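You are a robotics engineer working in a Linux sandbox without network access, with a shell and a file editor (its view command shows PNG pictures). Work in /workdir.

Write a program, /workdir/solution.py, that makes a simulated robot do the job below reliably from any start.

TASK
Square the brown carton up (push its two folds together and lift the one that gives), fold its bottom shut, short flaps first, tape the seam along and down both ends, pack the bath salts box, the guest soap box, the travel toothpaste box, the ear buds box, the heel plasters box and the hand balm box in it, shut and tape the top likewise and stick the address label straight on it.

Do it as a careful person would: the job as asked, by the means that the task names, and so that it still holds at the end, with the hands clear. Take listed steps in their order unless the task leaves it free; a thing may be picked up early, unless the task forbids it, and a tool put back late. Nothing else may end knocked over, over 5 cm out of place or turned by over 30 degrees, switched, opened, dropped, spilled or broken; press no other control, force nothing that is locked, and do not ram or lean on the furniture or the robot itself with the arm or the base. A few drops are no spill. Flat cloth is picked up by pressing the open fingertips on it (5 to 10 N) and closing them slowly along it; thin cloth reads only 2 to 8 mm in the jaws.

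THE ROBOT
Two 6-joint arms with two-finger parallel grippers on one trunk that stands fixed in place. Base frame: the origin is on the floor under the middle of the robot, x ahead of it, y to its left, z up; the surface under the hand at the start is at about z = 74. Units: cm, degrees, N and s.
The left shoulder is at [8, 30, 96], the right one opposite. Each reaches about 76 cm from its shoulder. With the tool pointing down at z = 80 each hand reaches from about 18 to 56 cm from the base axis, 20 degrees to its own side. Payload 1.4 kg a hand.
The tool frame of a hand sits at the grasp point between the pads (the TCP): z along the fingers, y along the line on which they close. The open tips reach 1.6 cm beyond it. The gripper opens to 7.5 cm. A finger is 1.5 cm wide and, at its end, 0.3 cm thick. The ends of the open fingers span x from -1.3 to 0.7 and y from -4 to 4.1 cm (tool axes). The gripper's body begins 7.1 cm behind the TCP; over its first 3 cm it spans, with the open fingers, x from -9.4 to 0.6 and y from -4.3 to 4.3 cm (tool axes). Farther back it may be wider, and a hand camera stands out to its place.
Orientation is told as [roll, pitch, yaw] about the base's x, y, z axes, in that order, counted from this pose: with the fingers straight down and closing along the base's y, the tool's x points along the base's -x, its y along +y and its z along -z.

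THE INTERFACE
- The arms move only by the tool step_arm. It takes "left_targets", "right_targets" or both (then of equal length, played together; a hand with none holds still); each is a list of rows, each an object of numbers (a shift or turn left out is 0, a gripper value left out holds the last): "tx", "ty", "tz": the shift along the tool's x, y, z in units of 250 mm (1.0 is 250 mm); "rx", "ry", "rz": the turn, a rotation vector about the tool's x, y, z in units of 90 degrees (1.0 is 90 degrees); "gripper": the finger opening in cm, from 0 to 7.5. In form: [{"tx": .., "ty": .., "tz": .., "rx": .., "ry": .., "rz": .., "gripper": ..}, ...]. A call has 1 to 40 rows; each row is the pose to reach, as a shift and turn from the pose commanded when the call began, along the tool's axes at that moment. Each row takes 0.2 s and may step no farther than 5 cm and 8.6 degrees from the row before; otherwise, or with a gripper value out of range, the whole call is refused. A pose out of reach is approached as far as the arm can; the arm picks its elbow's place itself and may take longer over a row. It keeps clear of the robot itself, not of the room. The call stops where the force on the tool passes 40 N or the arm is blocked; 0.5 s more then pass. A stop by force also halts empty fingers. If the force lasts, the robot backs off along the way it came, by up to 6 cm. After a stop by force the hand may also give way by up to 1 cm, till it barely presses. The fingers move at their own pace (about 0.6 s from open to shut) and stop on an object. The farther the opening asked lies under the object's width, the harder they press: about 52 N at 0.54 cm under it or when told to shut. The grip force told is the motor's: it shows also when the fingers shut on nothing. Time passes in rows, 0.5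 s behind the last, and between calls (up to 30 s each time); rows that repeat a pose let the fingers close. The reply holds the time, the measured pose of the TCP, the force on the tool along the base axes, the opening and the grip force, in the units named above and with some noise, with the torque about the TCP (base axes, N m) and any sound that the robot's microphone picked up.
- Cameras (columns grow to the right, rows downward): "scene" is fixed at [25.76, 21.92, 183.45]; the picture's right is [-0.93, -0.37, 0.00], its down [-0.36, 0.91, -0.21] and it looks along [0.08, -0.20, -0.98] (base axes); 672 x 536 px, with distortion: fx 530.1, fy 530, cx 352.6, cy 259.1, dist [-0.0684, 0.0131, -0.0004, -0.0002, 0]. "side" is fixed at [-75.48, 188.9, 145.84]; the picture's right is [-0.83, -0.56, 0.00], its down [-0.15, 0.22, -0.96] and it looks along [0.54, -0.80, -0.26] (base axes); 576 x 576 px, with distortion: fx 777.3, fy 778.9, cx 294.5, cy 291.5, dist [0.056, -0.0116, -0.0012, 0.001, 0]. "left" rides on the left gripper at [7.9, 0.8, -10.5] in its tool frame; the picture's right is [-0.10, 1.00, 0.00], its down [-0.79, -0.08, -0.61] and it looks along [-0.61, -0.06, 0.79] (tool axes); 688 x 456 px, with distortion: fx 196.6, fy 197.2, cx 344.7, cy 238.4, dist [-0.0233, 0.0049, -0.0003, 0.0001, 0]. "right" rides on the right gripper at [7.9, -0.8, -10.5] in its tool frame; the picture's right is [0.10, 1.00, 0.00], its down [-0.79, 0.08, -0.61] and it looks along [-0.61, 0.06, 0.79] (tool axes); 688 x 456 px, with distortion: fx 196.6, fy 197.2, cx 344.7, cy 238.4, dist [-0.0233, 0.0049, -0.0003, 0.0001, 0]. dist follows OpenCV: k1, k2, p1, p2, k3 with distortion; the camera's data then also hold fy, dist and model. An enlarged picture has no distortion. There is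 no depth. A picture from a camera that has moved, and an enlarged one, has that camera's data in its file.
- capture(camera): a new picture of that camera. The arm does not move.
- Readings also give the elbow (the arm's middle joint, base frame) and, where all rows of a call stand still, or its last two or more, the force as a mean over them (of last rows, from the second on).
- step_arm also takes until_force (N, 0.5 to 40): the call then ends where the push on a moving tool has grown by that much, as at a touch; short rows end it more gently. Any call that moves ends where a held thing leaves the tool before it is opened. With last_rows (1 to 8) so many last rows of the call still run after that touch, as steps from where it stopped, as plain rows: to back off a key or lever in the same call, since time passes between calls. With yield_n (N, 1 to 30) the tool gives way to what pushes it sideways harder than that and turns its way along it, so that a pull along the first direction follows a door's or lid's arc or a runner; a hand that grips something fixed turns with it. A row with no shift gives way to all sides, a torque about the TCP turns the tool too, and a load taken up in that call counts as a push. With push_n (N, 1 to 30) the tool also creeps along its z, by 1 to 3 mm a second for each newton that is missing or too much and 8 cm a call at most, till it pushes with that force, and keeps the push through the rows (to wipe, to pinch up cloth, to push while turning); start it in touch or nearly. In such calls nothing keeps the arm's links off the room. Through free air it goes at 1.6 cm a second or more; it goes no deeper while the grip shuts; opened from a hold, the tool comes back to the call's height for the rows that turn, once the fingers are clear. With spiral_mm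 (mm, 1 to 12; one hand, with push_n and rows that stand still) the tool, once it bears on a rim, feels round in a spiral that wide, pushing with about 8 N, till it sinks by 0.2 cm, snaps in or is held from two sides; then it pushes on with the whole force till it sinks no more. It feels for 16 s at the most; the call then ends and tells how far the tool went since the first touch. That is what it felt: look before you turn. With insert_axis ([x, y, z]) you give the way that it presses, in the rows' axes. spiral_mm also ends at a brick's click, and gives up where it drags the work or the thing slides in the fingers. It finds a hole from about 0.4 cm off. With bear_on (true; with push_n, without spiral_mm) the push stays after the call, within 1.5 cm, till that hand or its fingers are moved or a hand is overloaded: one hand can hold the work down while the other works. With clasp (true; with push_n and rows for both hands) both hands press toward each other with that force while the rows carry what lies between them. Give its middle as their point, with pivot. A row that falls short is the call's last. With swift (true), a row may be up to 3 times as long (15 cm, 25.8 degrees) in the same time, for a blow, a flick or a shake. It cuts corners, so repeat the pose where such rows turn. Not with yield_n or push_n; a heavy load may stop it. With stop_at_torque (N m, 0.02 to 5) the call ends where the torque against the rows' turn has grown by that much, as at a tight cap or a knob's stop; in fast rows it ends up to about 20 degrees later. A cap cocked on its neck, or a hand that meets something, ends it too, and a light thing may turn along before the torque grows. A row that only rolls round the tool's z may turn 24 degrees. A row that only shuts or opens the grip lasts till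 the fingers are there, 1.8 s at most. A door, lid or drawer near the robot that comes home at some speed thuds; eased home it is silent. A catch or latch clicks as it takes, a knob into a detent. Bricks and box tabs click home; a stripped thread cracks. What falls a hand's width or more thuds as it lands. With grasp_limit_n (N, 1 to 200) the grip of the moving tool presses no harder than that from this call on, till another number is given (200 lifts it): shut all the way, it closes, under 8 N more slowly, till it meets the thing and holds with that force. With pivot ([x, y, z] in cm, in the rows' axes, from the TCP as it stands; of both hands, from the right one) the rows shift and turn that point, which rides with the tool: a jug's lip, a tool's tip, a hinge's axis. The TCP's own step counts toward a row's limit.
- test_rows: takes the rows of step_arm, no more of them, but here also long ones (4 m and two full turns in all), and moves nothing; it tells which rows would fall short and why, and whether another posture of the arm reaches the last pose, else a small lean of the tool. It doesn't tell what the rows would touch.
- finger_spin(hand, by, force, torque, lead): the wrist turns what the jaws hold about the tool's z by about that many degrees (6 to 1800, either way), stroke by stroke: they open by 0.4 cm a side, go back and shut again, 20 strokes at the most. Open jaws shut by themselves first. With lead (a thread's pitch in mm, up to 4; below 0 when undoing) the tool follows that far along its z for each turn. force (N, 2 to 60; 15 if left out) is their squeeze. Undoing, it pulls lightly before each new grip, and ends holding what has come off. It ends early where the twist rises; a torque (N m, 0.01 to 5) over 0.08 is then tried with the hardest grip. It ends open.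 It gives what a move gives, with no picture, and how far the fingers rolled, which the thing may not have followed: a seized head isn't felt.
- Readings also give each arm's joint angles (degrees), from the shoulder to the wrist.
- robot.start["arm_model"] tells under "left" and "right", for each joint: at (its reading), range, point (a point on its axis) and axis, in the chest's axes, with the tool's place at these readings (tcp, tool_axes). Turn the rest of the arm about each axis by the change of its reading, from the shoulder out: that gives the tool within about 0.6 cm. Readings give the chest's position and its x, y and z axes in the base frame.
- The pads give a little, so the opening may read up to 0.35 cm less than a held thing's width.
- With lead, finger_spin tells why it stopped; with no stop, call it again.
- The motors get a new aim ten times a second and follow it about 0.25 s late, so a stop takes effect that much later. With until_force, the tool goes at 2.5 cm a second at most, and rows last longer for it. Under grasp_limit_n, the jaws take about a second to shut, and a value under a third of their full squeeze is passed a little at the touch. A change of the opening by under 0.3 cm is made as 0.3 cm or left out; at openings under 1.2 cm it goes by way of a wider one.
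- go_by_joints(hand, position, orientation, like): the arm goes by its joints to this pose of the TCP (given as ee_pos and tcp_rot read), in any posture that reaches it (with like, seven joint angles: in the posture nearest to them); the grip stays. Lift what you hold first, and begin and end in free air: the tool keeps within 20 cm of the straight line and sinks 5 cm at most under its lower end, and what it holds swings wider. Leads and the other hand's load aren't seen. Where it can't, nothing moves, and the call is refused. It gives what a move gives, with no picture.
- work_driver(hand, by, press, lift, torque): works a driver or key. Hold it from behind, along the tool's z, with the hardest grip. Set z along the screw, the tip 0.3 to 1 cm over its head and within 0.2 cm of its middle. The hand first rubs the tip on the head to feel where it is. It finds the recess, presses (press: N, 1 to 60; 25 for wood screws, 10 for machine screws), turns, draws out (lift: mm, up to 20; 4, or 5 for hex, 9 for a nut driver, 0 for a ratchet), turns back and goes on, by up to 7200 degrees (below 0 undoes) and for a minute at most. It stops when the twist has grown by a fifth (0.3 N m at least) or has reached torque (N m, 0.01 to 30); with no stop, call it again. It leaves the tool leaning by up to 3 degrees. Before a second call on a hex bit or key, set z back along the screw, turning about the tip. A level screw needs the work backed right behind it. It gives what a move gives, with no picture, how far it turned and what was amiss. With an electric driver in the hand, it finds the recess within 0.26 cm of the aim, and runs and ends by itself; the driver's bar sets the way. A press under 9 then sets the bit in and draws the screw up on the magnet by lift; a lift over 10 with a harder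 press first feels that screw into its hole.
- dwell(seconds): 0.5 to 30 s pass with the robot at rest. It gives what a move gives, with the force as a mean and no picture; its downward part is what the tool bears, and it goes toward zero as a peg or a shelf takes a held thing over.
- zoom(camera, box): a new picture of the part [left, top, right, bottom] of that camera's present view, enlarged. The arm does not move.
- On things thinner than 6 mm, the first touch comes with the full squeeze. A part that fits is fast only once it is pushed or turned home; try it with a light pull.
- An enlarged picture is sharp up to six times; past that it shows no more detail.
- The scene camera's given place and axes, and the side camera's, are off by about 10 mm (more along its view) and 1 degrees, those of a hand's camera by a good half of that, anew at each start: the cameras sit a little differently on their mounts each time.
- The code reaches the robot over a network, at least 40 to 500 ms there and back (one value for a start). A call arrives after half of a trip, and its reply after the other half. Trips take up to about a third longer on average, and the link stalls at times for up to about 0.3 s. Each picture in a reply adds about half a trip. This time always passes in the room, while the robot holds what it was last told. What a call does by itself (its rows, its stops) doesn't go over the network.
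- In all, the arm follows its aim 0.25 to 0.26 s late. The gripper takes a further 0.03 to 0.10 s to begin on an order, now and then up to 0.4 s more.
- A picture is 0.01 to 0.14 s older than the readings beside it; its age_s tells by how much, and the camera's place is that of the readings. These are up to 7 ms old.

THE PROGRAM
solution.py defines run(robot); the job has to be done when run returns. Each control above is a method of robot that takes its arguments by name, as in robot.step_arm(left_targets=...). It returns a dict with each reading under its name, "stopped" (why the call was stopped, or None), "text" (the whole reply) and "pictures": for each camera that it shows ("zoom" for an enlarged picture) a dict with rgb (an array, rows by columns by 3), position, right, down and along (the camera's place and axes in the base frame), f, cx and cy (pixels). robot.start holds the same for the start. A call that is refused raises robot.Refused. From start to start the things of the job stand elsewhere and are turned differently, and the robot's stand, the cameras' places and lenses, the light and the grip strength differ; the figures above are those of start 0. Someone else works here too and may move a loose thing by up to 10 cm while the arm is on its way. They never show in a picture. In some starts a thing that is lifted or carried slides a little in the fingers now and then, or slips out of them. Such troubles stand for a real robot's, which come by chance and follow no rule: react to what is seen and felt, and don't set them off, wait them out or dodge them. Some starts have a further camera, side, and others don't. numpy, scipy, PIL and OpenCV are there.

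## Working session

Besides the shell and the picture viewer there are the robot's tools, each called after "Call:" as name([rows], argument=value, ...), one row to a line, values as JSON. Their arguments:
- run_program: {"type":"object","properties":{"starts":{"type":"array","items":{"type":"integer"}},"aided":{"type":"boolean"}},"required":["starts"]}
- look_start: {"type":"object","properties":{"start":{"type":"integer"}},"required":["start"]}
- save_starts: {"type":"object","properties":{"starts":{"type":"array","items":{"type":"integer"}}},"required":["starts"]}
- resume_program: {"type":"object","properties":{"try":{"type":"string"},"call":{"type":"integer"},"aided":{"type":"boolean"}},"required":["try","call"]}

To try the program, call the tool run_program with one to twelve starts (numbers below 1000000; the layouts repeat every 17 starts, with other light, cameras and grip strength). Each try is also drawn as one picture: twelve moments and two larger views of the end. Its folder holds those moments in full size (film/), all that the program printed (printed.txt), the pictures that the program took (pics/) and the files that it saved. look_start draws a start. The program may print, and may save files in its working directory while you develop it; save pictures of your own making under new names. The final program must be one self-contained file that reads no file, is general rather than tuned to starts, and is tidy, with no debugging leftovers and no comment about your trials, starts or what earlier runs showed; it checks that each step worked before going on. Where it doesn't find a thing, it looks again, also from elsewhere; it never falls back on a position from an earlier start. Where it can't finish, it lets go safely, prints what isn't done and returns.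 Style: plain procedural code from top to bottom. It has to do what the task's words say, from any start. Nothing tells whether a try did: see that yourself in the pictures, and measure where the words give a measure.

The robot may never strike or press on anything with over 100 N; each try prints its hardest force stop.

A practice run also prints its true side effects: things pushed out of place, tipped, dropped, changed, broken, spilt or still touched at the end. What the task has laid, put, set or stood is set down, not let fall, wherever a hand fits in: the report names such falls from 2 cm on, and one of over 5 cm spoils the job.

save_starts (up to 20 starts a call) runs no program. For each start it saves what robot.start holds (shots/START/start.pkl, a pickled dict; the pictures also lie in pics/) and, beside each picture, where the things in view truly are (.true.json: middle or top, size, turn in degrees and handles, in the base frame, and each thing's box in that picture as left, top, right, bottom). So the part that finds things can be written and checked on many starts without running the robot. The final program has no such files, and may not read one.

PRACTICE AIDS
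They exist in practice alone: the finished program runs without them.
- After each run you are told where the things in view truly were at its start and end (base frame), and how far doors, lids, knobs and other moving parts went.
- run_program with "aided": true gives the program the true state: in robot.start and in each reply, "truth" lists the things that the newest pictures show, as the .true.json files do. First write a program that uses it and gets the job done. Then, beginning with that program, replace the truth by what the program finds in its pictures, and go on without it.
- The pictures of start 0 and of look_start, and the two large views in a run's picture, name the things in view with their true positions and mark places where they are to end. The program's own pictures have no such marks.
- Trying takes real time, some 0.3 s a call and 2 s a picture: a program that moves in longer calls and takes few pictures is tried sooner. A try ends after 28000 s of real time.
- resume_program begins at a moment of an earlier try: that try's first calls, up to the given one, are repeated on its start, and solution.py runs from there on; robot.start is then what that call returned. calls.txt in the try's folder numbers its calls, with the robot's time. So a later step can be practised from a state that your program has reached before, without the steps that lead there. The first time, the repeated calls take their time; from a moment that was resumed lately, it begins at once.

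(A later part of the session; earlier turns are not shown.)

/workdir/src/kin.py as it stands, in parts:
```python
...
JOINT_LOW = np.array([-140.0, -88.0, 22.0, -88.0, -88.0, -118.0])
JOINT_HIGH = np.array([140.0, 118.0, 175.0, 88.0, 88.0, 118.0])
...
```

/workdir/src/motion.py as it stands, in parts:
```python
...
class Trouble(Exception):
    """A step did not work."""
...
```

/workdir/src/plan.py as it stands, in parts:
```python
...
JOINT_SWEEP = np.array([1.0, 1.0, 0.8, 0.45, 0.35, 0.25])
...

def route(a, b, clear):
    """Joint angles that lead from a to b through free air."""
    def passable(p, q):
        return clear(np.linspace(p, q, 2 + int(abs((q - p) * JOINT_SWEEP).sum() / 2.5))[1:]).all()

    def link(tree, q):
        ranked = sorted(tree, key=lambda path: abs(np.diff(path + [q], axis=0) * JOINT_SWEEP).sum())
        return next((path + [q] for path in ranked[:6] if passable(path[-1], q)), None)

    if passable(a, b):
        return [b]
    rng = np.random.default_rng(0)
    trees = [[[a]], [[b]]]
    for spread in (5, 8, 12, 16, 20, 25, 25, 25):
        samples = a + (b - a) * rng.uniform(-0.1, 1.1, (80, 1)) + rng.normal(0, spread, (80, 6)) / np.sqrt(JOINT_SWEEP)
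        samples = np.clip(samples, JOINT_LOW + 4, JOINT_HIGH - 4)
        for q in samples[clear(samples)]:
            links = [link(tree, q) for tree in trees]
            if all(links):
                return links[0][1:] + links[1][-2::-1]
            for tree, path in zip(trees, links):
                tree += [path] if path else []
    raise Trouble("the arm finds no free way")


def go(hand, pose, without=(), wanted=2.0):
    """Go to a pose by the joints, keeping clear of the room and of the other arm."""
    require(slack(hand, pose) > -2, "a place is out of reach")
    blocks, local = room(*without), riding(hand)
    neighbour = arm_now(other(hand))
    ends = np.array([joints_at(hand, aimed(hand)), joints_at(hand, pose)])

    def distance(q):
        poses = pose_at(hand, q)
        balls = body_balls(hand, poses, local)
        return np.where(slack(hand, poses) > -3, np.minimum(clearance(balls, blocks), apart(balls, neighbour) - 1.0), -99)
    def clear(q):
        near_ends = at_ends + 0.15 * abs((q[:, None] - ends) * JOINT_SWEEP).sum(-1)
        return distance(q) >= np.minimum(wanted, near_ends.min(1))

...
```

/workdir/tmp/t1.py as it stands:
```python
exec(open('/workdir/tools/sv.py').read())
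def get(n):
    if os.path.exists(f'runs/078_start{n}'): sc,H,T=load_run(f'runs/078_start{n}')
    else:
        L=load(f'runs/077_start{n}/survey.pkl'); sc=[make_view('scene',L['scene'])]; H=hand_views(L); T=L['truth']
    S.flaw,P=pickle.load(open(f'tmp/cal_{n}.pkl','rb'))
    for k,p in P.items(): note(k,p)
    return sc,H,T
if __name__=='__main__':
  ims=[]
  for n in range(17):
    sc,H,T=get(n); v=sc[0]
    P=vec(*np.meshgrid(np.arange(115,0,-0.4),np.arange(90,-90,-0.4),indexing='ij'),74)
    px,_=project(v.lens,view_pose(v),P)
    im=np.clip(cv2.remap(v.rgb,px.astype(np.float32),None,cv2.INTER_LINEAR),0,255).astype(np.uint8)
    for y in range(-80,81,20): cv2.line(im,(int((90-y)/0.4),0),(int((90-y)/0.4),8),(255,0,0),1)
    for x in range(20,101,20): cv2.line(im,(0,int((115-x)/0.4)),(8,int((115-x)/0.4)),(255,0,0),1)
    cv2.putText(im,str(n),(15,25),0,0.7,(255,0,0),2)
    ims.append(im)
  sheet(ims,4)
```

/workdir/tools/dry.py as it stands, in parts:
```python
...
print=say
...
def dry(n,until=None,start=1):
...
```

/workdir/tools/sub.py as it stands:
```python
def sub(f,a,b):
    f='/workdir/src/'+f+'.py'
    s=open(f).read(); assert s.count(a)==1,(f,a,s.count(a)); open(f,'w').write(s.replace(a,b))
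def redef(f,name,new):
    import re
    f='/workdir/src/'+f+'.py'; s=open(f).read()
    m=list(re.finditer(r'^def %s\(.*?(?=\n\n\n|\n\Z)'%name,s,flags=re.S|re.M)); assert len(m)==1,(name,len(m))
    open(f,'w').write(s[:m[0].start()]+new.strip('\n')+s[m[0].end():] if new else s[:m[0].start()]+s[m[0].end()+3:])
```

```bash
cd /workdir && python3 - <<'E'
exec(open('/workdir/tools/sub.py').read())
redef('plan','route','''
def route(a, b, clear):
    """Joint angles that lead from a to b through free air: two trees of ways grow till they meet."""
    def span(p, q):
        return abs((q - p) * JOINT_SWEEP).sum(-1)

    def steps(p, q, size=2.5):
        return np.linspace(p, q, 2 + int(span(p, q) / size))[1:]

    def grow(tree, q):
        way = tree[np.argmin(span(np.array([way[-1] for way in tree]), q))]
        line = steps(way[-1], q)
        free = np.argmin(np.r_[clear(line), False])
        if free:
            tree.append(way + [line[-1 if free == len(line) else free * 2 // 3]])
        return free == len(line)

    def shortened(way):
        points, corners = [q for pair in zip(way, way[1:]) for q in steps(*pair, 12.0)], way[:1]
        while points:
            k = next((k for k in range(len(points) - 1, 0, -1) if clear(steps(corners[-1], points[k])).all()), 0)
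            corners, points = corners + [points[k]], points[k + 1:]
        return corners

    rng, trees = np.random.default_rng(0), [[[a]], [[b]]]
    for k in range(1500):
        own, opposite = trees[k % 2], trees[1 - k % 2]
        if grow(own, opposite[-1][-1]):
            return shortened(shortened(trees[1][-1] + trees[0][-1][-2::-1])[::-1])[1:]
        samples = own[rng.integers(len(own))][-1] + rng.normal(0, rng.choice((4, 10, 22)), (12, 6)) / np.sqrt(JOINT_SWEEP)
        samples = np.clip(samples, JOINT_LOW + 4, JOINT_HIGH - 4)
        for q in samples[clear(samples)][:2]:
            grow(own, q)
    raise Trouble("the arm finds no free way")
''')
E
cat > tmp/r1.py <<'E'
exec(open('/workdir/tools/dry.py').read().split("if __name__")[0])
_route=route
def route(a,b,clear):
    t=time.process_time(); r=_route(a,b,clear); t=time.process_time()-t
    if len(r)>1: print('   route',len(r),'len',int(abs(np.diff([a]+r,axis=0)*JOINT_SWEEP).sum()),'direct',int(abs((b-a)*JOINT_SWEEP).sum()),'t',round(t,1),sys._getframe(2).f_code.co_name)
    return r
for n in sys.argv[1].split(','):
    print('=== layout',n); dry(int(n),*map(int,sys.argv[2:]))
E
export OMP_NUM_THREADS=1 OPENBLAS_NUM_THREADS=1; (python3 tmp/r1.py 10,5 > tmp/oa.txt 2>&1 &); python3 tmp/r1.py 16,0 > tmp/ob.txt 2>&1; sleep 15; cat tmp/oa.txt tmp/ob.txt | grep -E "===|route|FAIL|SLACK|Trace|Error|put the tape" | awk '/route/{ if ($6*1.4<$4 || $8>1.5) print; next} {print}' | cut -c1-150
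```

```text
Traceback (most recent call last):
SyntaxError: unterminated string literal (detected at line 2)
Traceback (most recent call last):
SyntaxError: unterminated string literal (detected at line 2)
```

```bash
cd /workdir && ls && wc -l src/* && cat tmp/r1.py && cat src/plan.py
```

```text
build.py
exp
old
pics
runs
shots
solution.py
src
start0
tmp
tools
     1 src/ORDER
   320 src/dev.py
   332 src/find.py
   292 src/fold.py
   137 src/job.py
   173 src/kin.py
    68 src/label.py
   211 src/motion.py
   251 src/pack.py
   186 src/plan.py
   324 src/see.py
   157 src/shapes.py
   124 src/square.py
   209 src/tape.py
   177 src/turn.py
  2962 total
exec(open('/workdir/tools/dry.py').read().split("if __name__")[0])
_route=route
def route(a,b,clear):
    t=time.process_time(); r=_route(a,b,clear); t=time.process_time()-t
    if len(r)>1: print('   route',len(r),'len',int(abs(np.diff([a]+r,axis=0)*JOINT_SWEEP).sum()),'direct',int(abs((b-a)*JOINT_SWEEP).sum()),'t',round(t,1),sys._getframe(2).f_code.co_name)
    return r
for n in sys.argv[1].split(','):
    print('=== layout',n); dry(int(n),*map(int,sys.argv[2:]))


# ---------------------------------------------------------------- planning

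PARK = {hand: (vec(15, 58 * SIDE[hand], 100), aim(70 * SIDE[hand], 30)) for hand in HANDS}
WATCH = np.array([40.0, 10, 112, 70, 47, -87])
JOINT_SWEEP = np.array([1.0, 1.0, 0.8, 0.45, 0.35, 0.25])


def orientations():
    """Tool axes spread evenly over all that do not point upward."""
    rings = [(heading, lean) for lean in range(0, 85, 12)
             for heading in np.linspace(0, 360, 1 + int(30 * cos_sin(lean)[1]), endpoint=False)]
    return np.array([aim(heading, lean, heading + np.arange(0, 360, 15.0)) for heading, lean in rings]).reshape(-1, 3, 3)


ORIENTATIONS = orientations()


def room(*without):
    """The blocks of everything that stands about, but for the things named."""
    return [TABLE_TOP, STAND, MAST] + [one for name, blocks in S.blocks.items() if name not in without for one in blocks]


def riding(hand, opening=None):
    """The balls of a hand and of what it carries, in its own frame."""
    return np.vstack([hand_balls(gap(hand) if opening is None else opening), S.carried.get(hand, np.zeros((0, 4)))])


def arm_now(hand):
    return body_balls(hand, where(hand), riding(hand))


def margin(hand, pose, local, blocks, neighbour=None):
    """How much room poses leave: to the joints' ends (a cm for six degrees), to blocks and to other balls."""
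    result = np.array(slack(hand, pose) / 6)
    fine = result > 0
    if fine.any():
        balls = body_balls(hand, [np.broadcast_to(pose[0], fine.shape + (3,))[fine],
                                  np.broadcast_to(pose[1], fine.shape + (3, 3))[fine]], local)
        free = clearance(balls, blocks)
        if neighbour is not None:
            free = np.minimum(free, apart(balls, neighbour) - 1.0)
        result[fine] = np.minimum(result[fine], free)
    return np.where(fine, result, result - 5)


def smoothest(hand, stages):
    """From options (poses and their margins) for each stage of a move, the series that has room and turns least."""
    cost, last, trail = None, None, []
    for poses, margins in stages:
        own = np.maximum(2.0 - margins, 0) ** 2 + 20 * np.maximum(0.3 - margins, 0)
        kept = np.argsort(own)[:1500]
        q = joints_at(hand, pick(poses, kept))[:, 3:] / 30
        before = None
        if last is None:
            cost = own[kept]
        else:
            way = (q * q).sum(1)[:, None] + (last * last).sum(1) - 2 * q @ last.T
            total = cost + way + way ** 2
            before = total.argmin(1)
            cost = total.min(1) + own[kept]
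        trail.append((kept, before))
        last = q
    k, chosen = cost.argmin(), []
    for kept, before in reversed(trail):
        chosen.insert(0, kept[k])
        k = None if before is None else before[k]
    return [pick(poses, k) for (poses, _), k in zip(stages, chosen)], min(m[k] for (_, m), k in zip(stages, chosen))


def route(a, b, clear):
    """Joint angles that lead from a to b through free air: two trees of ways grow till they meet."""
    def span(p, q):
        return abs((q - p) * JOINT_SWEEP).sum(-1)

    def steps(p, q, size=2.5):
        return np.linspace(p, q, 2 + int(span(p, q) / size))[1:]

    def grow(tree, q):
        way = tree[np.argmin(span(np.array([way[-1] for way in tree]), q))]
        line = steps(way[-1], q)
        free = np.argmin(np.r_[clear(line), False])
        if free:
            tree.append(way + [line[-1 if free == len(line) else free * 2 // 3]])
        return free == len(line)

    def shortened(way):
        points, corners = [q for pair in zip(way, way[1:]) for q in steps(*pair, 12.0)], way[:1]
        while points:
            k = next((k for k in range(len(points) - 1, 0, -1) if clear(steps(corners[-1], points[k])).all()), 0)
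            corners, points = corners + [points[k]], points[k + 1:]
        return corners

    rng, trees = np.random.default_rng(0), [[[a]], [[b]]]
    for k in range(1500):
        own, opposite = trees[k % 2], trees[1 - k % 2]
        if grow(own, opposite[-1][-1]):
            return shortened(shortened(trees[1][-1] + trees[0][-1][-2::-1])[::-1])[1:]
        samples = own[rng.integers(len(own))][-1] + rng.normal(0, rng.choice((4, 10, 22)), (12, 6)) / np.sqrt(JOINT_SWEEP)
        samples = np.clip(samples, JOINT_LOW + 4, JOINT_HIGH - 4)
        for q in samples[clear(samples)][:2]:
            grow(own, q)
    raise Trouble("the arm finds no free way")


def go(hand, pose, without=(), wanted=2.0):
    """Go to a pose by the joints, keeping clear of the room and of the other arm."""
    require(slack(hand, pose) > -2, "a place is out of reach")
    blocks, local = room(*without), riding(hand)
    neighbour = arm_now(other(hand))
    ends = np.array([joints_at(hand, aimed(hand)), joints_at(hand, pose)])

    def distance(q):
        poses = pose_at(hand, q)
        balls = body_balls(hand, poses, local)
        return np.where(slack(hand, poses) > -3, np.minimum(clearance(balls, blocks), apart(balls, neighbour) - 1.0), -99)

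    def clear(q):
        near_ends = at_ends + 0.15 * abs((q[:, None] - ends) * JOINT_SWEEP).sum(-1)
        return distance(q) >= np.minimum(wanted, near_ends.min(1))

    at_ends = distance(ends) - 0.3
    corners = [ends[0]] + route(*ends, clear)
    path = [pose_at(hand, q) for a, b in zip(corners, corners[1:]) for q in np.linspace(a, b, 2 + int(abs(b - a).max() / 4))[1:]]
    move(**{hand: path[:-1] + [pose]}, step=4.0, swing=7.5)
    if hand in S.unsure:
        reset_aim(hand)


def park(*hands):
    for hand in hands:
        go(hand, PARK[hand])


def posture(hand, q):
    """A hand's pose at joint angles that are told for the left arm."""
    return forward(hand, q * np.where(np.isin(range(6), (0, 4, 5)), SIDE[hand], 1))


def stand_by(*hands):
    """Wait beside the work, with the hand's camera on it."""
    for hand in hands:
        go(hand, posture(hand, WATCH))


def lift(by, *hands, step=2.0):
    move(**{hand: [shifted(aimed(hand)[:2], by)] for hand in hands}, step=step)


def backed_off(pose, by=4.5):
    return pose[0] - by * pose[1][..., 2], pose[1]


def way_out(hand, pose, local, blocks, way, far_enough):
    """Poses that take a hand out of a tight place, each where it has most room."""
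    rng, path = np.random.default_rng(0), [pose[:2]]
    shifts, spins = np.cross(rng.normal(0, 0.45, (300, 3)), way), rng.normal(0, 0.055, (300, 3))
    while not far_enough(path[-1]) and len(path) < 30:
        options = path[-1][0] + 1.2 * way + shifts, from_rotvec(spins) @ path[-1][1]
        margins = margin(hand, options, local, blocks, arm_now(other(hand)))
        path.append(pick(options, np.argmax(np.minimum(margins, 2.5) - 0.1 * norm(shifts) - norm(spins))))
    return path


def draw_back(hand):
    """Take a hand away from whatever it may touch."""
    start, local, blocks = where(hand), riding(hand), room()

    def free(pose):
        return norm(pose[0] - start[0]) > 3 and clearance(moved(local, pose), blocks) > 2.5

    paths = [way_out(hand, start, local, blocks, unit(up * Z - start[1][:, 2]), free)[:14] for up in (0.1, 1.0, 10.0)]
    best = max(paths, key=lambda path: sum(min(margin(hand, pose, local, blocks), 2.0) - 2.2 for pose in path))
    move(**{hand: list(itertools.takewhile(lambda pose: slack(hand, pose) > -3, best))}, step=1.2)


def first_good(options, judge, enough=1.5):
    """The first option whose margin is enough, or else the one with the best."""
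    judged = []
    for option in options:
        judged.append((judge(option), option))
        if judged[-1][0] >= enough:
            break
    dbg('first_good', len(judged), max(one[0] for one in judged))
    return max(judged, key=lambda one: one[0])[1]
```

```bash
cd /workdir && cat tools/dry.py && cat src/job.py && cat src/dev.py && cat build.py
```

```text
"""dry run of the whole chain with a kinematic fake robot: dry.py layout [until]"""
src=open('/workdir/tmp/t1.py').read().split("if __name__")[0]; exec(src)
print=say
class Dry:
    class Refused(Exception): pass
    def __init__(s,start): s.start=start; s.n=0; s.truth={}; s.rows=0
    def reply(s): s.n+=1; return dict(S.now,stopped=None,text='')
    def step_arm(s,**k):
        S.now=dict(S.now)
        for h in HANDS:
            rows=k.get(h+'_targets')
            if not rows: continue
            g=rows[0].get('gripper',gap(h)); r=rows[-1]
            set_now(h,compose(S.sent[h],(vec(r['tx'],r['ty'],r['tz'])*25,from_rotvec(vec(r['rx'],r['ry'],r['rz'])*math.pi/2))),g or 0.25)
        s.rows+=len(k.get('left_targets') or k['right_targets'])+3.5
        return s.reply()
    def dwell(s,seconds): s.rows+=5*seconds; return s.reply()
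def dry(n,until=None,start=1):
    global shoot,relocate,track,look_in_hand,require,fl,gt,contents,checkpoint
    sc,H,T=get(n); S.robot=Dry(S.robot.start)
    for h in HANDS: set_now(h,PARK[h]); S.sent[h]=read_pose(h)
    S.near_edge,S.home=min(corners_of(name)[:,0].min() for name in THINGS),S.pose['gun']
    if start>1: S.__dict__.update(pickle.load(open(f'tmp/dry/{n}_{start}.pkl','rb')))
    shoot=lambda *a: sc; relocate=lambda name:(np.zeros(3),np.eye(3)); track=lambda *f,**k:1; look_in_hand=lambda h:None
    global seen_from,record,keep,seam_is_taped,tape_share,keep_watch,check_label
    seen_from=lambda h,n:(np.zeros(3),np.eye(3)); fl=gt=contents=record=keep=keep_watch=check_label=lambda *a:None; seam_is_taped=tape_share=lambda *a:1; S.packed=set()
    def require(c,w):
        if w=='the carton stays flat': return
        if not c and "missed" not in w and "slipped" not in w: raise Trouble(w)
    global move
    def move(left=None,right=None,_move=move,**k):
        for h,path in (('left',left),('right',right)):
            sl=[int(slack(h,p)) for p in path or []]
            if path and sys._getframe(1).f_code.co_name!='go':
                b=min(joints_at(h,p)[2] for p in path)
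                if b<44 and 'BEND' in os.environ: print('   bend',h,int(b),sys._getframe(1).f_code.co_name,sys._getframe(2).f_code.co_name)
            if min(sl,default=9)<0: print('   SLACK',h,sl,sys._getframe(1).f_code.co_name,sys._getframe(1).f_lineno)
        return _move(left,right,**k)
    for what,step,*args in STEPS[start:until]:
        pickle.dump({k:v for k,v in S.__dict__.items() if k!='robot'},open(f'tmp/dry/{n}_{[x[0] for x in STEPS].index(what)}.pkl','wb'))
        t=time.process_time(); r=S.robot.rows
        try: step(*args)
        except Exception as e: print('FAILED',what,repr(e)); say(*[f.name+': '+f.line[:110] for f in traceback.extract_tb(e.__traceback__)[1:-1]],sep='\n'); return
        print(f'DONE {what} cpu {time.process_time()-t:.0f} sim {(S.robot.rows-r)/5:.0f}')
if __name__=='__main__':
    for n in sys.argv[1].split(','):
        print('=== layout',n); dry(int(n),*map(int,sys.argv[2:]))


# ---------------------------------------------------------------- the job

def keep_watch():
    """Look anew at whatever no longer seems to lie where it was."""
    view = shoot("scene")[0]
    for name in ("gun", *SLOTS):
        if name in S.pose and name not in S.packed:
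            quality, in_sight = likeness([without_others(view, name)], name)[:, 0]
            if in_sight > 0.3 and quality < 0.38:
                relocate(name)


def clear_table():
    for _ in range(2):
        keep_watch()
        for name in sorted(SLOTS, key=lambda name: -abs(S.pose[name][0][1] + 7)):
            clear_away(name)


def facing_up():
    """1 if the carton's top is up, -1 if its bottom is, 0 if it lies on a wall."""
    return round(S.pose["carton"][1][2, 2])


def stand_upside_down():
    if facing_up() == 0:
        raise_carton("bottom", UPSIDE_DOWN_SPOTS)
        stand_by("left")
        track()
    require(facing_up() == -1, "the carton does not stand on its top")


def set_square():
    carry_by_short_flaps("bottom", spot_pose(UPSIDE_DOWN_SPOTS[0], "bottom"))
    stand_by(*HANDS)
    track()
    require(abs(S.shear - 90) < 9, "the carton is not square")


def fold_long_flaps(end):
    if not shut_enough(end):
        slide_carton(end, seam_spot(end))
        break_long_flaps(end)
    look_at_flaps(LONG_FACES, end)
    require(shut_enough(end), "the long flaps stand too far open")


def turn_over():
    if facing_up() == -1:
        lay_on_side(LYING_SPOTS)
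        stand_by("right")
        track()
    if facing_up() == 0:
        raise_carton("top", UPRIGHT_SPOTS)
        stand_by("left")
        track()
    require(facing_up() == 1, "the carton does not stand upright")
    slide_carton("top", spot_pose(PACKING_SPOT, "top"))


def shut_short_top_flaps():
    for name in SLOTS:
        forget(name)
    fold_short_flaps("top")


def put_label_on():
    if "feeder" not in S.blocks:
        take_label()
    if "left" in S.held:
        stick_label()
    check_label()


STEPS = [("find the things", survey), ("lay the tape gun ready", turn_gun), ("make room", clear_table), ("square the carton up", square_up),
         ("stand the carton on its top", stand_upside_down), ("set the carton square", set_square),
         ("fold the short bottom flaps", fold_short_flaps, "bottom"), ("fold the long bottom flaps", fold_long_flaps, "bottom"),
         ("tape the bottom", tape_seam, "bottom"), ("turn the carton over", turn_over),
         *((f"pack the {name}", pack_box, name) for name in SLOTS),
         ("fold the short top flaps", shut_short_top_flaps), ("fold the long top flaps", fold_long_flaps, "top"),
         ("tape the top", tape_seam, "top"), ("stick the label on", put_label_on), ("put the tape gun back", return_gun)]


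def release(hand):
    """After a mishap: note what has slipped out of a hand, let go of a pinched flap and draw the hand back."""
    if S.held.get(hand, "label") != "label" and gap(hand) < 1.2:
        empty_hand(hand)
        fingers(**{hand: 3.0}, grasp_limit_n=200)
    elif hand not in S.held and S.now[hand + "_grip_force"] > 5 and gap(hand) > 0.1:
        fingers(**{hand: min(gap(hand) + 2.5, 7.5)}, grasp_limit_n=200)
    if clearance(moved(riding(hand), where(hand)), room()) < 2.5:
        draw_back(hand)


def put_back(hand):
    """Set what a hand holds down where it was taken from, and stand by."""
    name = S.held.get(hand)
    if name == "gun":
        lay_gun(S.former[name])
    elif name in SLOTS:
        set_box_down(hand, S.taken_at, S.former[name])
    stand_by(hand)


def take_stock():
    if "seen" in vars(S):
        track()
        for name in ("gun", *SLOTS):
            if name not in S.pose and name not in S.packed:
                search(name)
        keep_watch()


def worked(step, *details):
    try:
        step(*details)
        return True
    except Exception as trouble:
        dbg(trouble_text(trouble))
        print(f"Trouble: {trouble}")
        return False


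def recover():
    for step, *details in [(rest, 1.0)] + [(step, hand) for step in (release, put_back) for hand in HANDS] + [(take_stock,)]:
        worked(step, *details)


def attempt(step, *details):
    """Do a step; after a mishap, get the hands free, look at things anew and try again."""
    for _ in range(4):
        if worked(step, *details):
            return True
        recover()
    return False


# ---------------------------------------------------------------- DEV harness
import pickle, os, traceback, time
from PIL import Image
np.set_printoptions(precision=2, suppress=True, linewidth=200, legacy="1.25")
cs = cos_sin


class Counter:
    def __init__(self, robot, n=0):
        self._r = robot; self.n = n; self.start = robot.start; self.Refused = robot.Refused
        self.truth = {}; self.union = {}
        self._t(robot.start)

    def _t(self, r):
        if r.get("truth"):
            self.truth = {k: t for k, t in self.truth.items() if "now" not in t}
        for t in r.get("truth") or []:
            self.truth[t["name"]] = self.union[t["name"]] = t

    def __getattr__(self, name):
        f = getattr(self._r, name)
        def call(**k):
            try:
                r = f(**k)
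            finally:
                self.n += 1
            self._t(r)
            for key in r:
                if "sound" in key or "heard" in key: print(f"  [call {self.n} {key}: {r[key]}]")
            if r.get("stopped"):
                print(f"  [call {self.n} {name}: {r['stopped'][:70]} F {r.get('left_ft_force')} {r.get('right_ft_force')}]")
            for l in r.get("text", "").split("\n"):
                if name != "test_rows" and any(w in l for w in ("short", "clear of", "reach")): print(f"  [call {self.n} text: {l[:250]}]")
            return r
        return call


def checkpoint(name):
    d = {k: v for k, v in S.__dict__.items() if k != "robot"}
    d["now"] = {k: v for k, v in S.now.items() if k not in ("pictures", "truth")}
    d.pop("debug", None)
    if "wide" in d: d["wide"] = {k: dict(p, rgb=np.zeros(p["rgb"].shape[:2] + (0,), np.uint8)) for k, p in S.wide.items()}
    pickle.dump((S.robot.n, d), open(f"ck_{name}.pkl", "wb"))
    print(f"== checkpoint {name} at call {S.robot.n} t={S.now['clock']}")


def dev_begin(robot, resume=None):
    if resume:
        n, d = pickle.loads(resume)
        S.__dict__.update(d)
        S.robot = Counter(robot, n)
        for k in ('carried', 'pose', 'blocks', 'flaps', 'held', 'grip'): S.__dict__.setdefault(k, {})
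        S.__dict__.setdefault('unsure', set()); S.__dict__.setdefault('packed', set())
        S.__dict__.setdefault('lead', {h: np.zeros(6) for h in HANDS})
        S.load = {h: l for h, l in S.__dict__.get('load', {}).items() if l[0]}
    else:
        begin(Counter(robot)); S.flaps = {}


def show(tag="", hands=HANDS):
    for h in hands:
        p, R = where(h); a = aimed(h)
        print(f"{S.robot.n} {tag} {h[0]} tip={(p + R @ TIP).round(1)} lag={(a[0] - p).round(1)} F={force(h).round(0)} gap={gap(h)}".replace("  ", " "))


def project_dev(pic, P):
    A = np.array([pic["right"], pic["down"], pic["along"]])
    c = (np.atleast_2d(P) - pic["position"]) @ A.T
    x = c[:, :2] / c[:, 2:]
    if "dist" in pic:
        r2 = (x ** 2).sum(1, keepdims=True)
        x = x * (1 + pic["dist"][0] * r2 + pic["dist"][1] * r2 ** 2)
    return x * pic["f"] + [pic["cx"], pic["cy"]]


def snap(name, centre=None, size=40, cams=("scene", "side")):
    """Save enlarged pictures round a point."""
    ims = []
    for cam in cams:
        if cam in ("left", "right"):
            ims.append(S.robot.capture(camera=cam)["pictures"][cam]["rgb"]); continue
        if cam not in S.cams:
            continue
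        c = S.cams[cam]
        u = project_dev(c, centre)[0]
        w = size / np.linalg.norm(np.array(centre) - c["position"]) * c["f"] / 2
        H, W = c["shape"]
        u = np.clip(u, [w, w * 0.8], [W - w, H - w * 0.8])
        box = [int(max(0, u[0] - w)), int(max(0, u[1] - w * 0.8)), int(min(W, u[0] + w)), int(min(H, u[1] + w * 0.8))]
        ims.append(S.robot.zoom(camera=cam, box=box)["pictures"]["zoom"]["rgb"])
    ims = [cv2.resize(i, (int(i.shape[1] * 480 / i.shape[0]), 480), interpolation=cv2.INTER_AREA) for i in ims]
    Image.fromarray(np.hstack(ims)).save(f"s_{name}.png")


def dev_cams(robot):
    S.cams = {k: dict({a: b for a, b in p.items() if a != "rgb"}, shape=p["rgb"].shape[:2]) for k, p in robot.start["pictures"].items() if k in ("scene", "side")}


def close_up(name, hand, point, size):
    """Enlarged hand camera picture round a point."""
    c = S.robot.capture(camera=hand)["pictures"][hand]
    u = project_dev(c, point)[0]
    w = size / np.linalg.norm(np.array(point) - c["position"]) * c["f"] / 2
    H, W = c["rgb"].shape[:2]
    box = [int(max(0, u[0] - w)), int(max(0, u[1] - w * 0.75)), int(min(W, u[0] + w)), int(min(H, u[1] + w * 0.75))]
    try:
        z = S.robot.zoom(camera=hand, box=box)["pictures"]["zoom"]
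    except Exception as e:
        print("zoom failed", box, e); z = c
    Image.fromarray(z["rgb"]).save(f"s_{name}.png")
    return z


def theta(T):
    for k, t in T.items():
        if k.endswith("left wall") or k.endswith("right wall"): return t["now"]
        if k.endswith("back wall"): return round(180 - t["now"], 1)


def desc(hand, P):
    z = P[1][:, 2]
    return f"(hd {heading_of(z):.0f} lean {np.degrees(np.arccos(-z[2])):.0f} q {joints_at(hand, P)[3:].round(0)})"


def peek(name, hand, eye, target, size):
    """dev: hand camera close-up from a place"""
    cam = vec(7.9, 0.8 * SIDE[hand], -10.5)
    R = ORIENTATIONS[ORIENTATIONS @ unit(vec(0.05, 0, 1)) @ unit(target - eye) > 0.96]
    poses = eye - R @ cam, R
    m = margin(hand, poses, riding(hand), room(), body_balls(other(hand), where(other(hand)), riding(other(hand))))
    k = m.argmax(); print('peek', name, m[k].round(1))
    if m[k] > 0.3:
        go(hand, pick(poses, k)); close_up(name, hand, target, size)


NAMES = {'brown carton': 'carton', 'red tape gun': 'gun', 'address label': 'label', 'packing leaflet': 'leaflet'}


def errors(T=None, only=None):
    out = []
    for k, t in (T or S.robot.truth).items():
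        n = NAMES.get(k, k)
        if n not in THINGS or only and n not in only: continue
        if n not in S.pose: out.append(n[:5] + ' MISSING'); continue
        p, R = S.pose[n]
        if n == 'carton': p = point_of((p, R), wall_frame('front', S.shear)[0])
        e = p - t['centre']; out.append(f"{n[:5]} {e[0]:.1f},{e[1]:.1f},{wrap(heading_of(R[:,0])-t['yaw'],180 if 'box' in n else 360):.0f}")
    return '|'.join(sorted(out))


_make_view = make_view
REC = []


def make_view(camera, picture):
    """dev: keep every picture for offline work"""
    if REC is not None and hasattr(S.robot, 'n'):
        REC.append(dict(camera=camera, n=S.robot.n, pic=dict(picture, rgb=cv2.imencode('.png', picture['rgb'])[1]), now={k: v for k, v in S.now.items() if k not in ('pictures', 'truth', 'text')}))
    return _make_view(camera, picture)


def force(hand):
    return np.array(S.now[hand + "_ft_force"], float)


def dbg(*a):
    if not getattr(S, 'quiet', 0) and a != (None,):
        print(getattr(getattr(S, 'robot', None), 'n', ''), *[round(float(x), 1) if isinstance(x, (float, np.floating)) or isinstance(x, np.ndarray) and x.ndim == 0 else x.round(1) if isinstance(x, np.ndarray) else x for x in a])


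CHEAT = set()


def flap_text(T):
    return " ".join("".join(w[0] for w in k.split()[2:4]) + f"={t['now']:.0f}" for k, t in sorted(T.items()) if 'now' in t and 'flap' in k and abs(t['now']) > 0.7)


def fl(tag=''):
    T = S.robot.truth; c = T.get('brown carton', {})
    return f"{tag} th={theta(T)} {flap_text(T)} {c.get('centre')} {c.get('yaw')} {c.get('tilt')}"


def carton_truth(T):
    A = []; B = []; th = theta(T) or S.shear; flaps = {}
    if 'brown carton' in T: A.append(wall_frame('front', th)[0]); B.append(T['brown carton']['centre'])
    for w in SHORT_FACES + LONG_FACES:
        if f'brown carton {w} wall' in T: A.append(wall_frame(w, th)[0]); B.append(T[f'brown carton {w} wall']['centre'])
        for e in ENDS:
            t = T.get(f'brown carton {w} {e} flap')
            if t: A.append(flap_frame(w, e, 0, th)[0]); B.append(t['pivot']); flaps[w, e] = t['now']
    if 'brown carton inside' in T: A.append(wall_frame('front', th)[0] + vec(0, -7.675, -4.5)); B.append(T['brown carton inside']['top'])
    A = np.array(A); B = np.array(B)
    if len(A) < 3 or np.linalg.svd(A - A.mean(0))[1][1] < 2:
        return None
    R = Rotation.align_vectors(B - B.mean(0), A - A.mean(0))[0].as_matrix()
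    return (B.mean(0) - R @ A.mean(0), R), th, flaps


def carton_error(true, pose=None, shear=None, flaps=None):
    if not true: return 'no truth'
    (O, R), th, fa = true
    pose = pose or S.pose['carton']; shear = shear or S.shear; flaps = S.flaps if flaps is None else flaps
    e = pose[0] - O
    return (f"({e[0]:.1f},{e[1]:.1f},{e[2]:.1f}) hd {wrap(heading_of(pose[1][:, 0]) - heading_of(R[:, 0])):.1f} sh {shear - th:.0f} " +
            " ".join(k[0][0] + k[1][0] + f"{flaps.get(k, 0) - a:+.0f}" for k, a in sorted(fa.items()) if abs(flaps.get(k, 0) - a) > 3))


def state_copy():
    import copy
    d = {k: v for k, v in S.__dict__.items() if k not in ("robot", "now", "wide")}
    return copy.deepcopy(d)


def dump(name, **more):
    pickle.dump(dict(rec=REC[:], truth=dict(S.robot.union), **more), open(f'rec_{S.robot.n:04d}_{name}.pkl', 'wb')); REC.clear()


_track, _relocate, _look_in_hand = track, relocate, look_in_hand


def track(*flaps, **k):
    if not hasattr(S.robot, 'union'): return _track(*flaps, **k)
    S.robot.union = {}; REC.clear(); prior = state_copy(); result = None
    try:
        result = _track(*flaps, **k)
    except Trouble:
        if 'carton' not in CHEAT: raise
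    finally:
        true = carton_truth(S.robot.union)
        dump('track', prior=prior, flaps=flaps)
    if true:
        (O, R), th, fa = true
        print(f"{S.robot.n} TRACK true {O.round(1)} hd {heading_of(R[:, 0]):.0f} up {R[2].round(2)} th {th:.0f} {flap_text(S.robot.union)} | prior {carton_error(true, prior['pose'].get('carton'), prior['shear'], prior['flaps'])} | seen {carton_error(true)} {result and np.round(result, 2)}")
        if 'carton' in CHEAT:
            S.flaps.update(fa); note_carton((O, R), th)
    else:
        print(S.robot.n, 'TRACK no truth', result, fl())
    return result


def relocate(name):
    if name == 'carton' or not hasattr(S.robot, 'union'): return _relocate(name)
    S.robot.union = {}; REC.clear(); prior = state_copy()
    result = _relocate(name)
    print(S.robot.n, 'SEEN', errors(S.robot.union, [name]), 'moved', norm(S.pose[name][0] - prior['pose'].get(name, S.pose[name])[0]).round(1))
    dump('relocate', prior=prior, thing=name)
    return result


def look_in_hand(hand):
    S.robot.union = {}; REC.clear(); prior = state_copy(); name = S.held[hand]
    _look_in_hand(hand)
    t = {NAMES.get(k, k): t for k, t in S.robot.union.items()}.get(name)
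    at = lambda grip: compose(where(hand), invert(grip))
    if t: print(S.robot.n, 'INHAND', name, 'prior', (at(prior['grip'][hand])[0] - t['centre']).round(1), 'seen', (at(S.grip[hand])[0] - t['centre']).round(1), 'turned', angle_between(prior['grip'][hand][1], S.grip[hand][1]).round(1))
    dump('hand', prior=prior, hand=hand)


def gt(tag=''):
    """roller place in seam coordinates, by the readings"""
    t = seam_direction(); o = roller_spot(0, 0); B = np.array([t, np.cross(Z, t), Z])
    G = compose(where('right'), invert(S.grip['right']))
    beta = np.degrees(np.arctan2(-G[1][:, 0] @ t, -G[1][2, 0]))
    c = S.robot.truth.get('brown carton', {})
    return f"{tag} roller {(B @ (point_of(G, ROLLER) - o)).round(1)} b={beta:.0f} C {c.get('centre')} {c.get('yaw')}"


def contents(only=None):
    D = invert(deck()); out = []
    for n in [only] if only else BOX_SIZES:
        t = (S.robot.truth if only else S.robot.union).get(n)
        if t and norm(point_of(D, np.array(t['centre']))) < 14: out.append(f"{n[:5]} {(point_of(D, np.array(t['centre'])) - point_of(D, slot_pose(n)[0])).round(1)} {wrap(t['yaw'] - heading_of(slot_pose(n)[1][:, 0]), 180):.0f} {t.get('tilt')}")
    return 'in: ' + ' | '.join(out)


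def trouble_text(e):
    return 'TROUBLE ' + repr(e) + ' @ ' + ' > '.join(f'{f.name}:{f.lineno}' for f in traceback.extract_tb(e.__traceback__)[1:]) + ' ' + fl()


def keep(name, views):
    for v in views: Image.fromarray(np.clip(v.rgb - 8, 0, 255).astype(np.uint8)).save(f's_{S.robot.n:04d}_{name}.png')


def record(tag, name):
    S.robot.union = {}; REC.clear(); views_of(name); dump(tag, prior=state_copy(), thing=name)


def run_steps(until=None):
    """dev: the steps one after the other, with a checkpoint after each"""
    if 'step' not in S.__dict__:
        begin_seeing(); S.step = 0
    while S.step < (until or len(STEPS)):
        what, step, *args = STEPS[S.step]
        t = time.process_time()
        if not attempt(step, *args):
            say('GAVE UP', what); return
        if S.step == 0: print(errors()); REC.clear()
        S.step += 1
        print(f'DONE {what} cpu {time.process_time() - t:.0f}', end=' '); checkpoint(f'{S.step:02d}')
    snap('9999', S.pose['carton'][0], 34, ('scene',))
    say('ALL DONE')


say = print


def print(*a, **k):
    with open('log.txt', 'a') as f: say(*a, **k, file=f) if 'file' not in k else say(*a, **k)
    if a and str(a[0]).startswith('Trouble'): say(S.robot.n, STEPS[S.step][0], *a)


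def inspect_ends(tag=''):
    c, t = S.pose['carton'][0], seam_direction()
    snap(tag + '0', c, 34, ('scene',))
    for hand, sign in (('right', -1), ('left', 1)):
        wall = c + sign * LONG * t
        pose = viewpoint(hand, wall + vec(*grid((0,), (0,), (-4, 4))), sign * t)
        go(hand, pose); close_up(tag + hand, hand, wall, 18); stand_by(hand)
#!/usr/bin/env python3
"""build.py exp.py [checkpoint.pkl] -> solution.py (dev build)"""
import sys, os, pickle, base64
parts = [p.strip() for p in open('src/ORDER').read().split()]
src = ''.join(open(f'src/{p}.py').read() for p in parts) + open('src/dev.py').read()
resume = 'None'
if len(sys.argv) > 2:
    raw = open(sys.argv[2], 'rb').read()
    n = pickle.loads(raw)[0]
    print('resume', os.path.dirname(sys.argv[2]), 'call', n)
    resume = f'__import__("base64").b64decode({base64.b64encode(raw)!r})'
src += '\n\n' + open(sys.argv[1]).read()
src += f'''

def run(robot):
    resume = {resume}
    dev_begin(robot, resume)
    if not resume:
        dev_cams(robot)
    try:
        main()
    except Exception:
        traceback.print_exc(file=__import__("sys").stdout)
    checkpoint("end")
'''
open('solution.py', 'w').write(src)
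compile(src, 'solution.py', 'exec')
```

```bash
cd /workdir && export OMP_NUM_THREADS=1 OPENBLAS_NUM_THREADS=1 && sed -i 's/read().split("if __name__")\[0\])$/read().rsplit("if __name__",1)[0])/' tmp/r1.py && head -1 tmp/r1.py && (timeout 550 python3 tmp/r1.py 10,5 > tmp/r1a.txt 2>&1 & timeout 550 python3 tmp/r1.py 16,0 > tmp/r1b.txt 2>&1; wait); grep -E "route|FAIL|===|Error|SLACK" tmp/r1a.txt tmp/r1b.txt | cut -d: -f2- | head -100
```

```text
exec(open('/workdir/tools/dry.py').read().rsplit("if __name__",1)[0])
=== layout 10
   route 2 len 88 direct 88 t 0.1 lay_gun
   route 2 len 122 direct 60 t 0.1 set_box_down
   route 2 len 127 direct 68 t 0.3 set_box_down
   route 2 len 199 direct 199 t 0.1 stand_by
   route 3 len 289 direct 271 t 0.7 reach_in
   route 2 len 182 direct 180 t 0.1 stand_by
   route 2 len 169 direct 169 t 0.1 carry_by_short_flaps
   route 2 len 164 direct 163 t 0.1 carry_by_short_flaps
   route 2 len 172 direct 172 t 0.1 stand_by
   route 2 len 165 direct 163 t 0.1 stand_by
   route 2 len 186 direct 175 t 0.1 break_short_flaps
   route 2 len 159 direct 158 t 0.1 break_short_flaps
   route 3 len 290 direct 264 t 0.4 break_short_flaps
   route 2 len 161 direct 161 t 0.1 stand_by
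   route 2 len 163 direct 149 t 0.1 reach_in
   route 2 len 172 direct 153 t 0.1 stand_by
   route 2 len 190 direct 178 t 0.1 break_long_flaps
   route 2 len 120 direct 118 t 0.1 break_long_flaps
   route 2 len 122 direct 104 t 0.2 break_long_flaps
   route 2 len 178 direct 171 t 0.2 tape_seam
   route 2 len 173 direct 172 t 0.1 hold_flaps_down
   route 2 len 56 direct 52 t 0.1 roll_tape
   route 2 len 168 direct 168 t 0.2 stand_by
   route 2 len 224 direct 219 t 0.3 lay_gun
   route 2 len 167 direct 167 t 0.1 end_is_taped
   route 2 len 167 direct 167 t 0.1 stand_by
   route 2 len 163 direct 163 t 0.1 end_is_taped
   route 2 len 163 direct 163 t 0.1 stand_by
   route 5 len 341 direct 279 t 1.4 lay_on_side
   route 2 len 239 direct 239 t 0.2 press_down
   route 2 len 240 direct 240 t 0.1 stand_by
   route 2 len 288 direct 288 t 0.3 stand_by
   route 4 len 225 direct 217 t 1.1 reach_in
   route 2 len 219 direct 209 t 0.2 stand_by
   route 2 len 171 direct 156 t 0.1 reach_in
   route 2 len 189 direct 188 t 0.1 stand_by
   route 2 len 207 direct 196 t 0.2 take_box
   route 2 len 113 direct 113 t 0.1 put_in_slot
   route 2 len 132 direct 126 t 0.1 stand_by
   route 2 len 125 direct 101 t 0.1 set_box_down
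   route 3 len 224 direct 212 t 0.3 take_box
   route 2 len 120 direct 117 t 0.1 put_in_slot
   route 2 len 166 direct 166 t 0.1 stand_by
   route 2 len 173 direct 164 t 0.2 set_box_down
   route 2 len 233 direct 203 t 0.3 take_box
   route 2 len 101 direct 94 t 0.1 put_in_slot
   route 2 len 150 direct 149 t 0.1 stand_by
   route 2 len 77 direct 75 t 0.1 take_box
   route 3 len 234 direct 218 t 0.5 set_box_down
   route 2 len 284 direct 275 t 0.4 take_box
   route 2 len 187 direct 183 t 0.2 put_in_slot
   route 2 len 127 direct 125 t 0.1 put_in_slot
   route 2 len 134 direct 134 t 0.1 stand_by
   route 2 len 199 direct 199 t 0.1 take_box
   route 2 len 153 direct 143 t 0.2 set_box_down
   route 2 len 217 direct 199 t 0.2 take_box
   route 2 len 94 direct 94 t 0.1 put_in_slot
   route 2 len 121 direct 121 t 0.0 stand_by
   route 2 len 210 direct 210 t 0.1 break_short_flaps
   route 2 len 122 direct 122 t 0.1 break_short_flaps
   route 3 len 271 direct 217 t 0.4 break_short_flaps
   route 2 len 119 direct 119 t 0.1 stand_by
   route 2 len 128 direct 128 t 0.1 overbend_short_flaps
   route 2 len 128 direct 128 t 0.1 stand_by
   route 2 len 186 direct 178 t 0.1 reach_in
   route 2 len 158 direct 153 t 0.1 stand_by
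   route 2 len 188 direct 188 t 0.1 break_long_flaps
   route 2 len 170 direct 158 t 0.2 break_long_flaps
   route 2 len 187 direct 187 t 0.1 tape_seam
   route 2 len 175 direct 173 t 0.1 hold_flaps_down
   route 2 len 67 direct 65 t 0.1 roll_tape
   route 2 len 179 direct 179 t 0.2 stand_by
   route 2 len 245 direct 245 t 0.2 lay_gun
   route 2 len 285 direct 258 t 0.5 take_label
   route 2 len 42 direct 24 t 0.1 press_down
   route 4 len 346 direct 229 t 1.0 stand_by
   route 2 len 88 direct 88 t 0.0 lay_gun
   route 2 len 82 direct 82 t 0.0 stand_by
=== layout 5
   route 2 len 77 direct 77 t 0.1 lay_gun
   route 2 len 60 direct 54 t 0.1 set_box_down
   route 2 len 246 direct 246 t 0.2 take_box
   route 3 len 240 direct 224 t 0.6 set_box_down
   route 2 len 133 direct 133 t 0.1 stand_by
   route 4 len 274 direct 261 t 1.6 reach_in
   route 2 len 168 direct 167 t 0.1 stand_by
   route 2 len 163 direct 163 t 0.1 carry_by_short_flaps
   route 2 len 164 direct 162 t 0.1 carry_by_short_flaps
   route 2 len 167 direct 167 t 0.1 stand_by
   route 2 len 164 direct 162 t 0.1 stand_by
   route 2 len 167 direct 166 t 0.1 break_short_flaps
   route 2 len 159 direct 157 t 0.1 break_short_flaps
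   route 3 len 275 direct 257 t 0.5 break_short_flaps
   route 2 len 160 direct 160 t 0.1 stand_by
   route 2 len 160 direct 156 t 0.1 reach_in
   route 2 len 202 direct 192 t 0.2 stand_by
   route 2 len 186 direct 174 t 0.1 break_long_flaps
   route 2 len 117 direct 115 t 0.1 break_long_flaps
   route 2 len 118 direct 100 t 0.2 break_long_flaps
```

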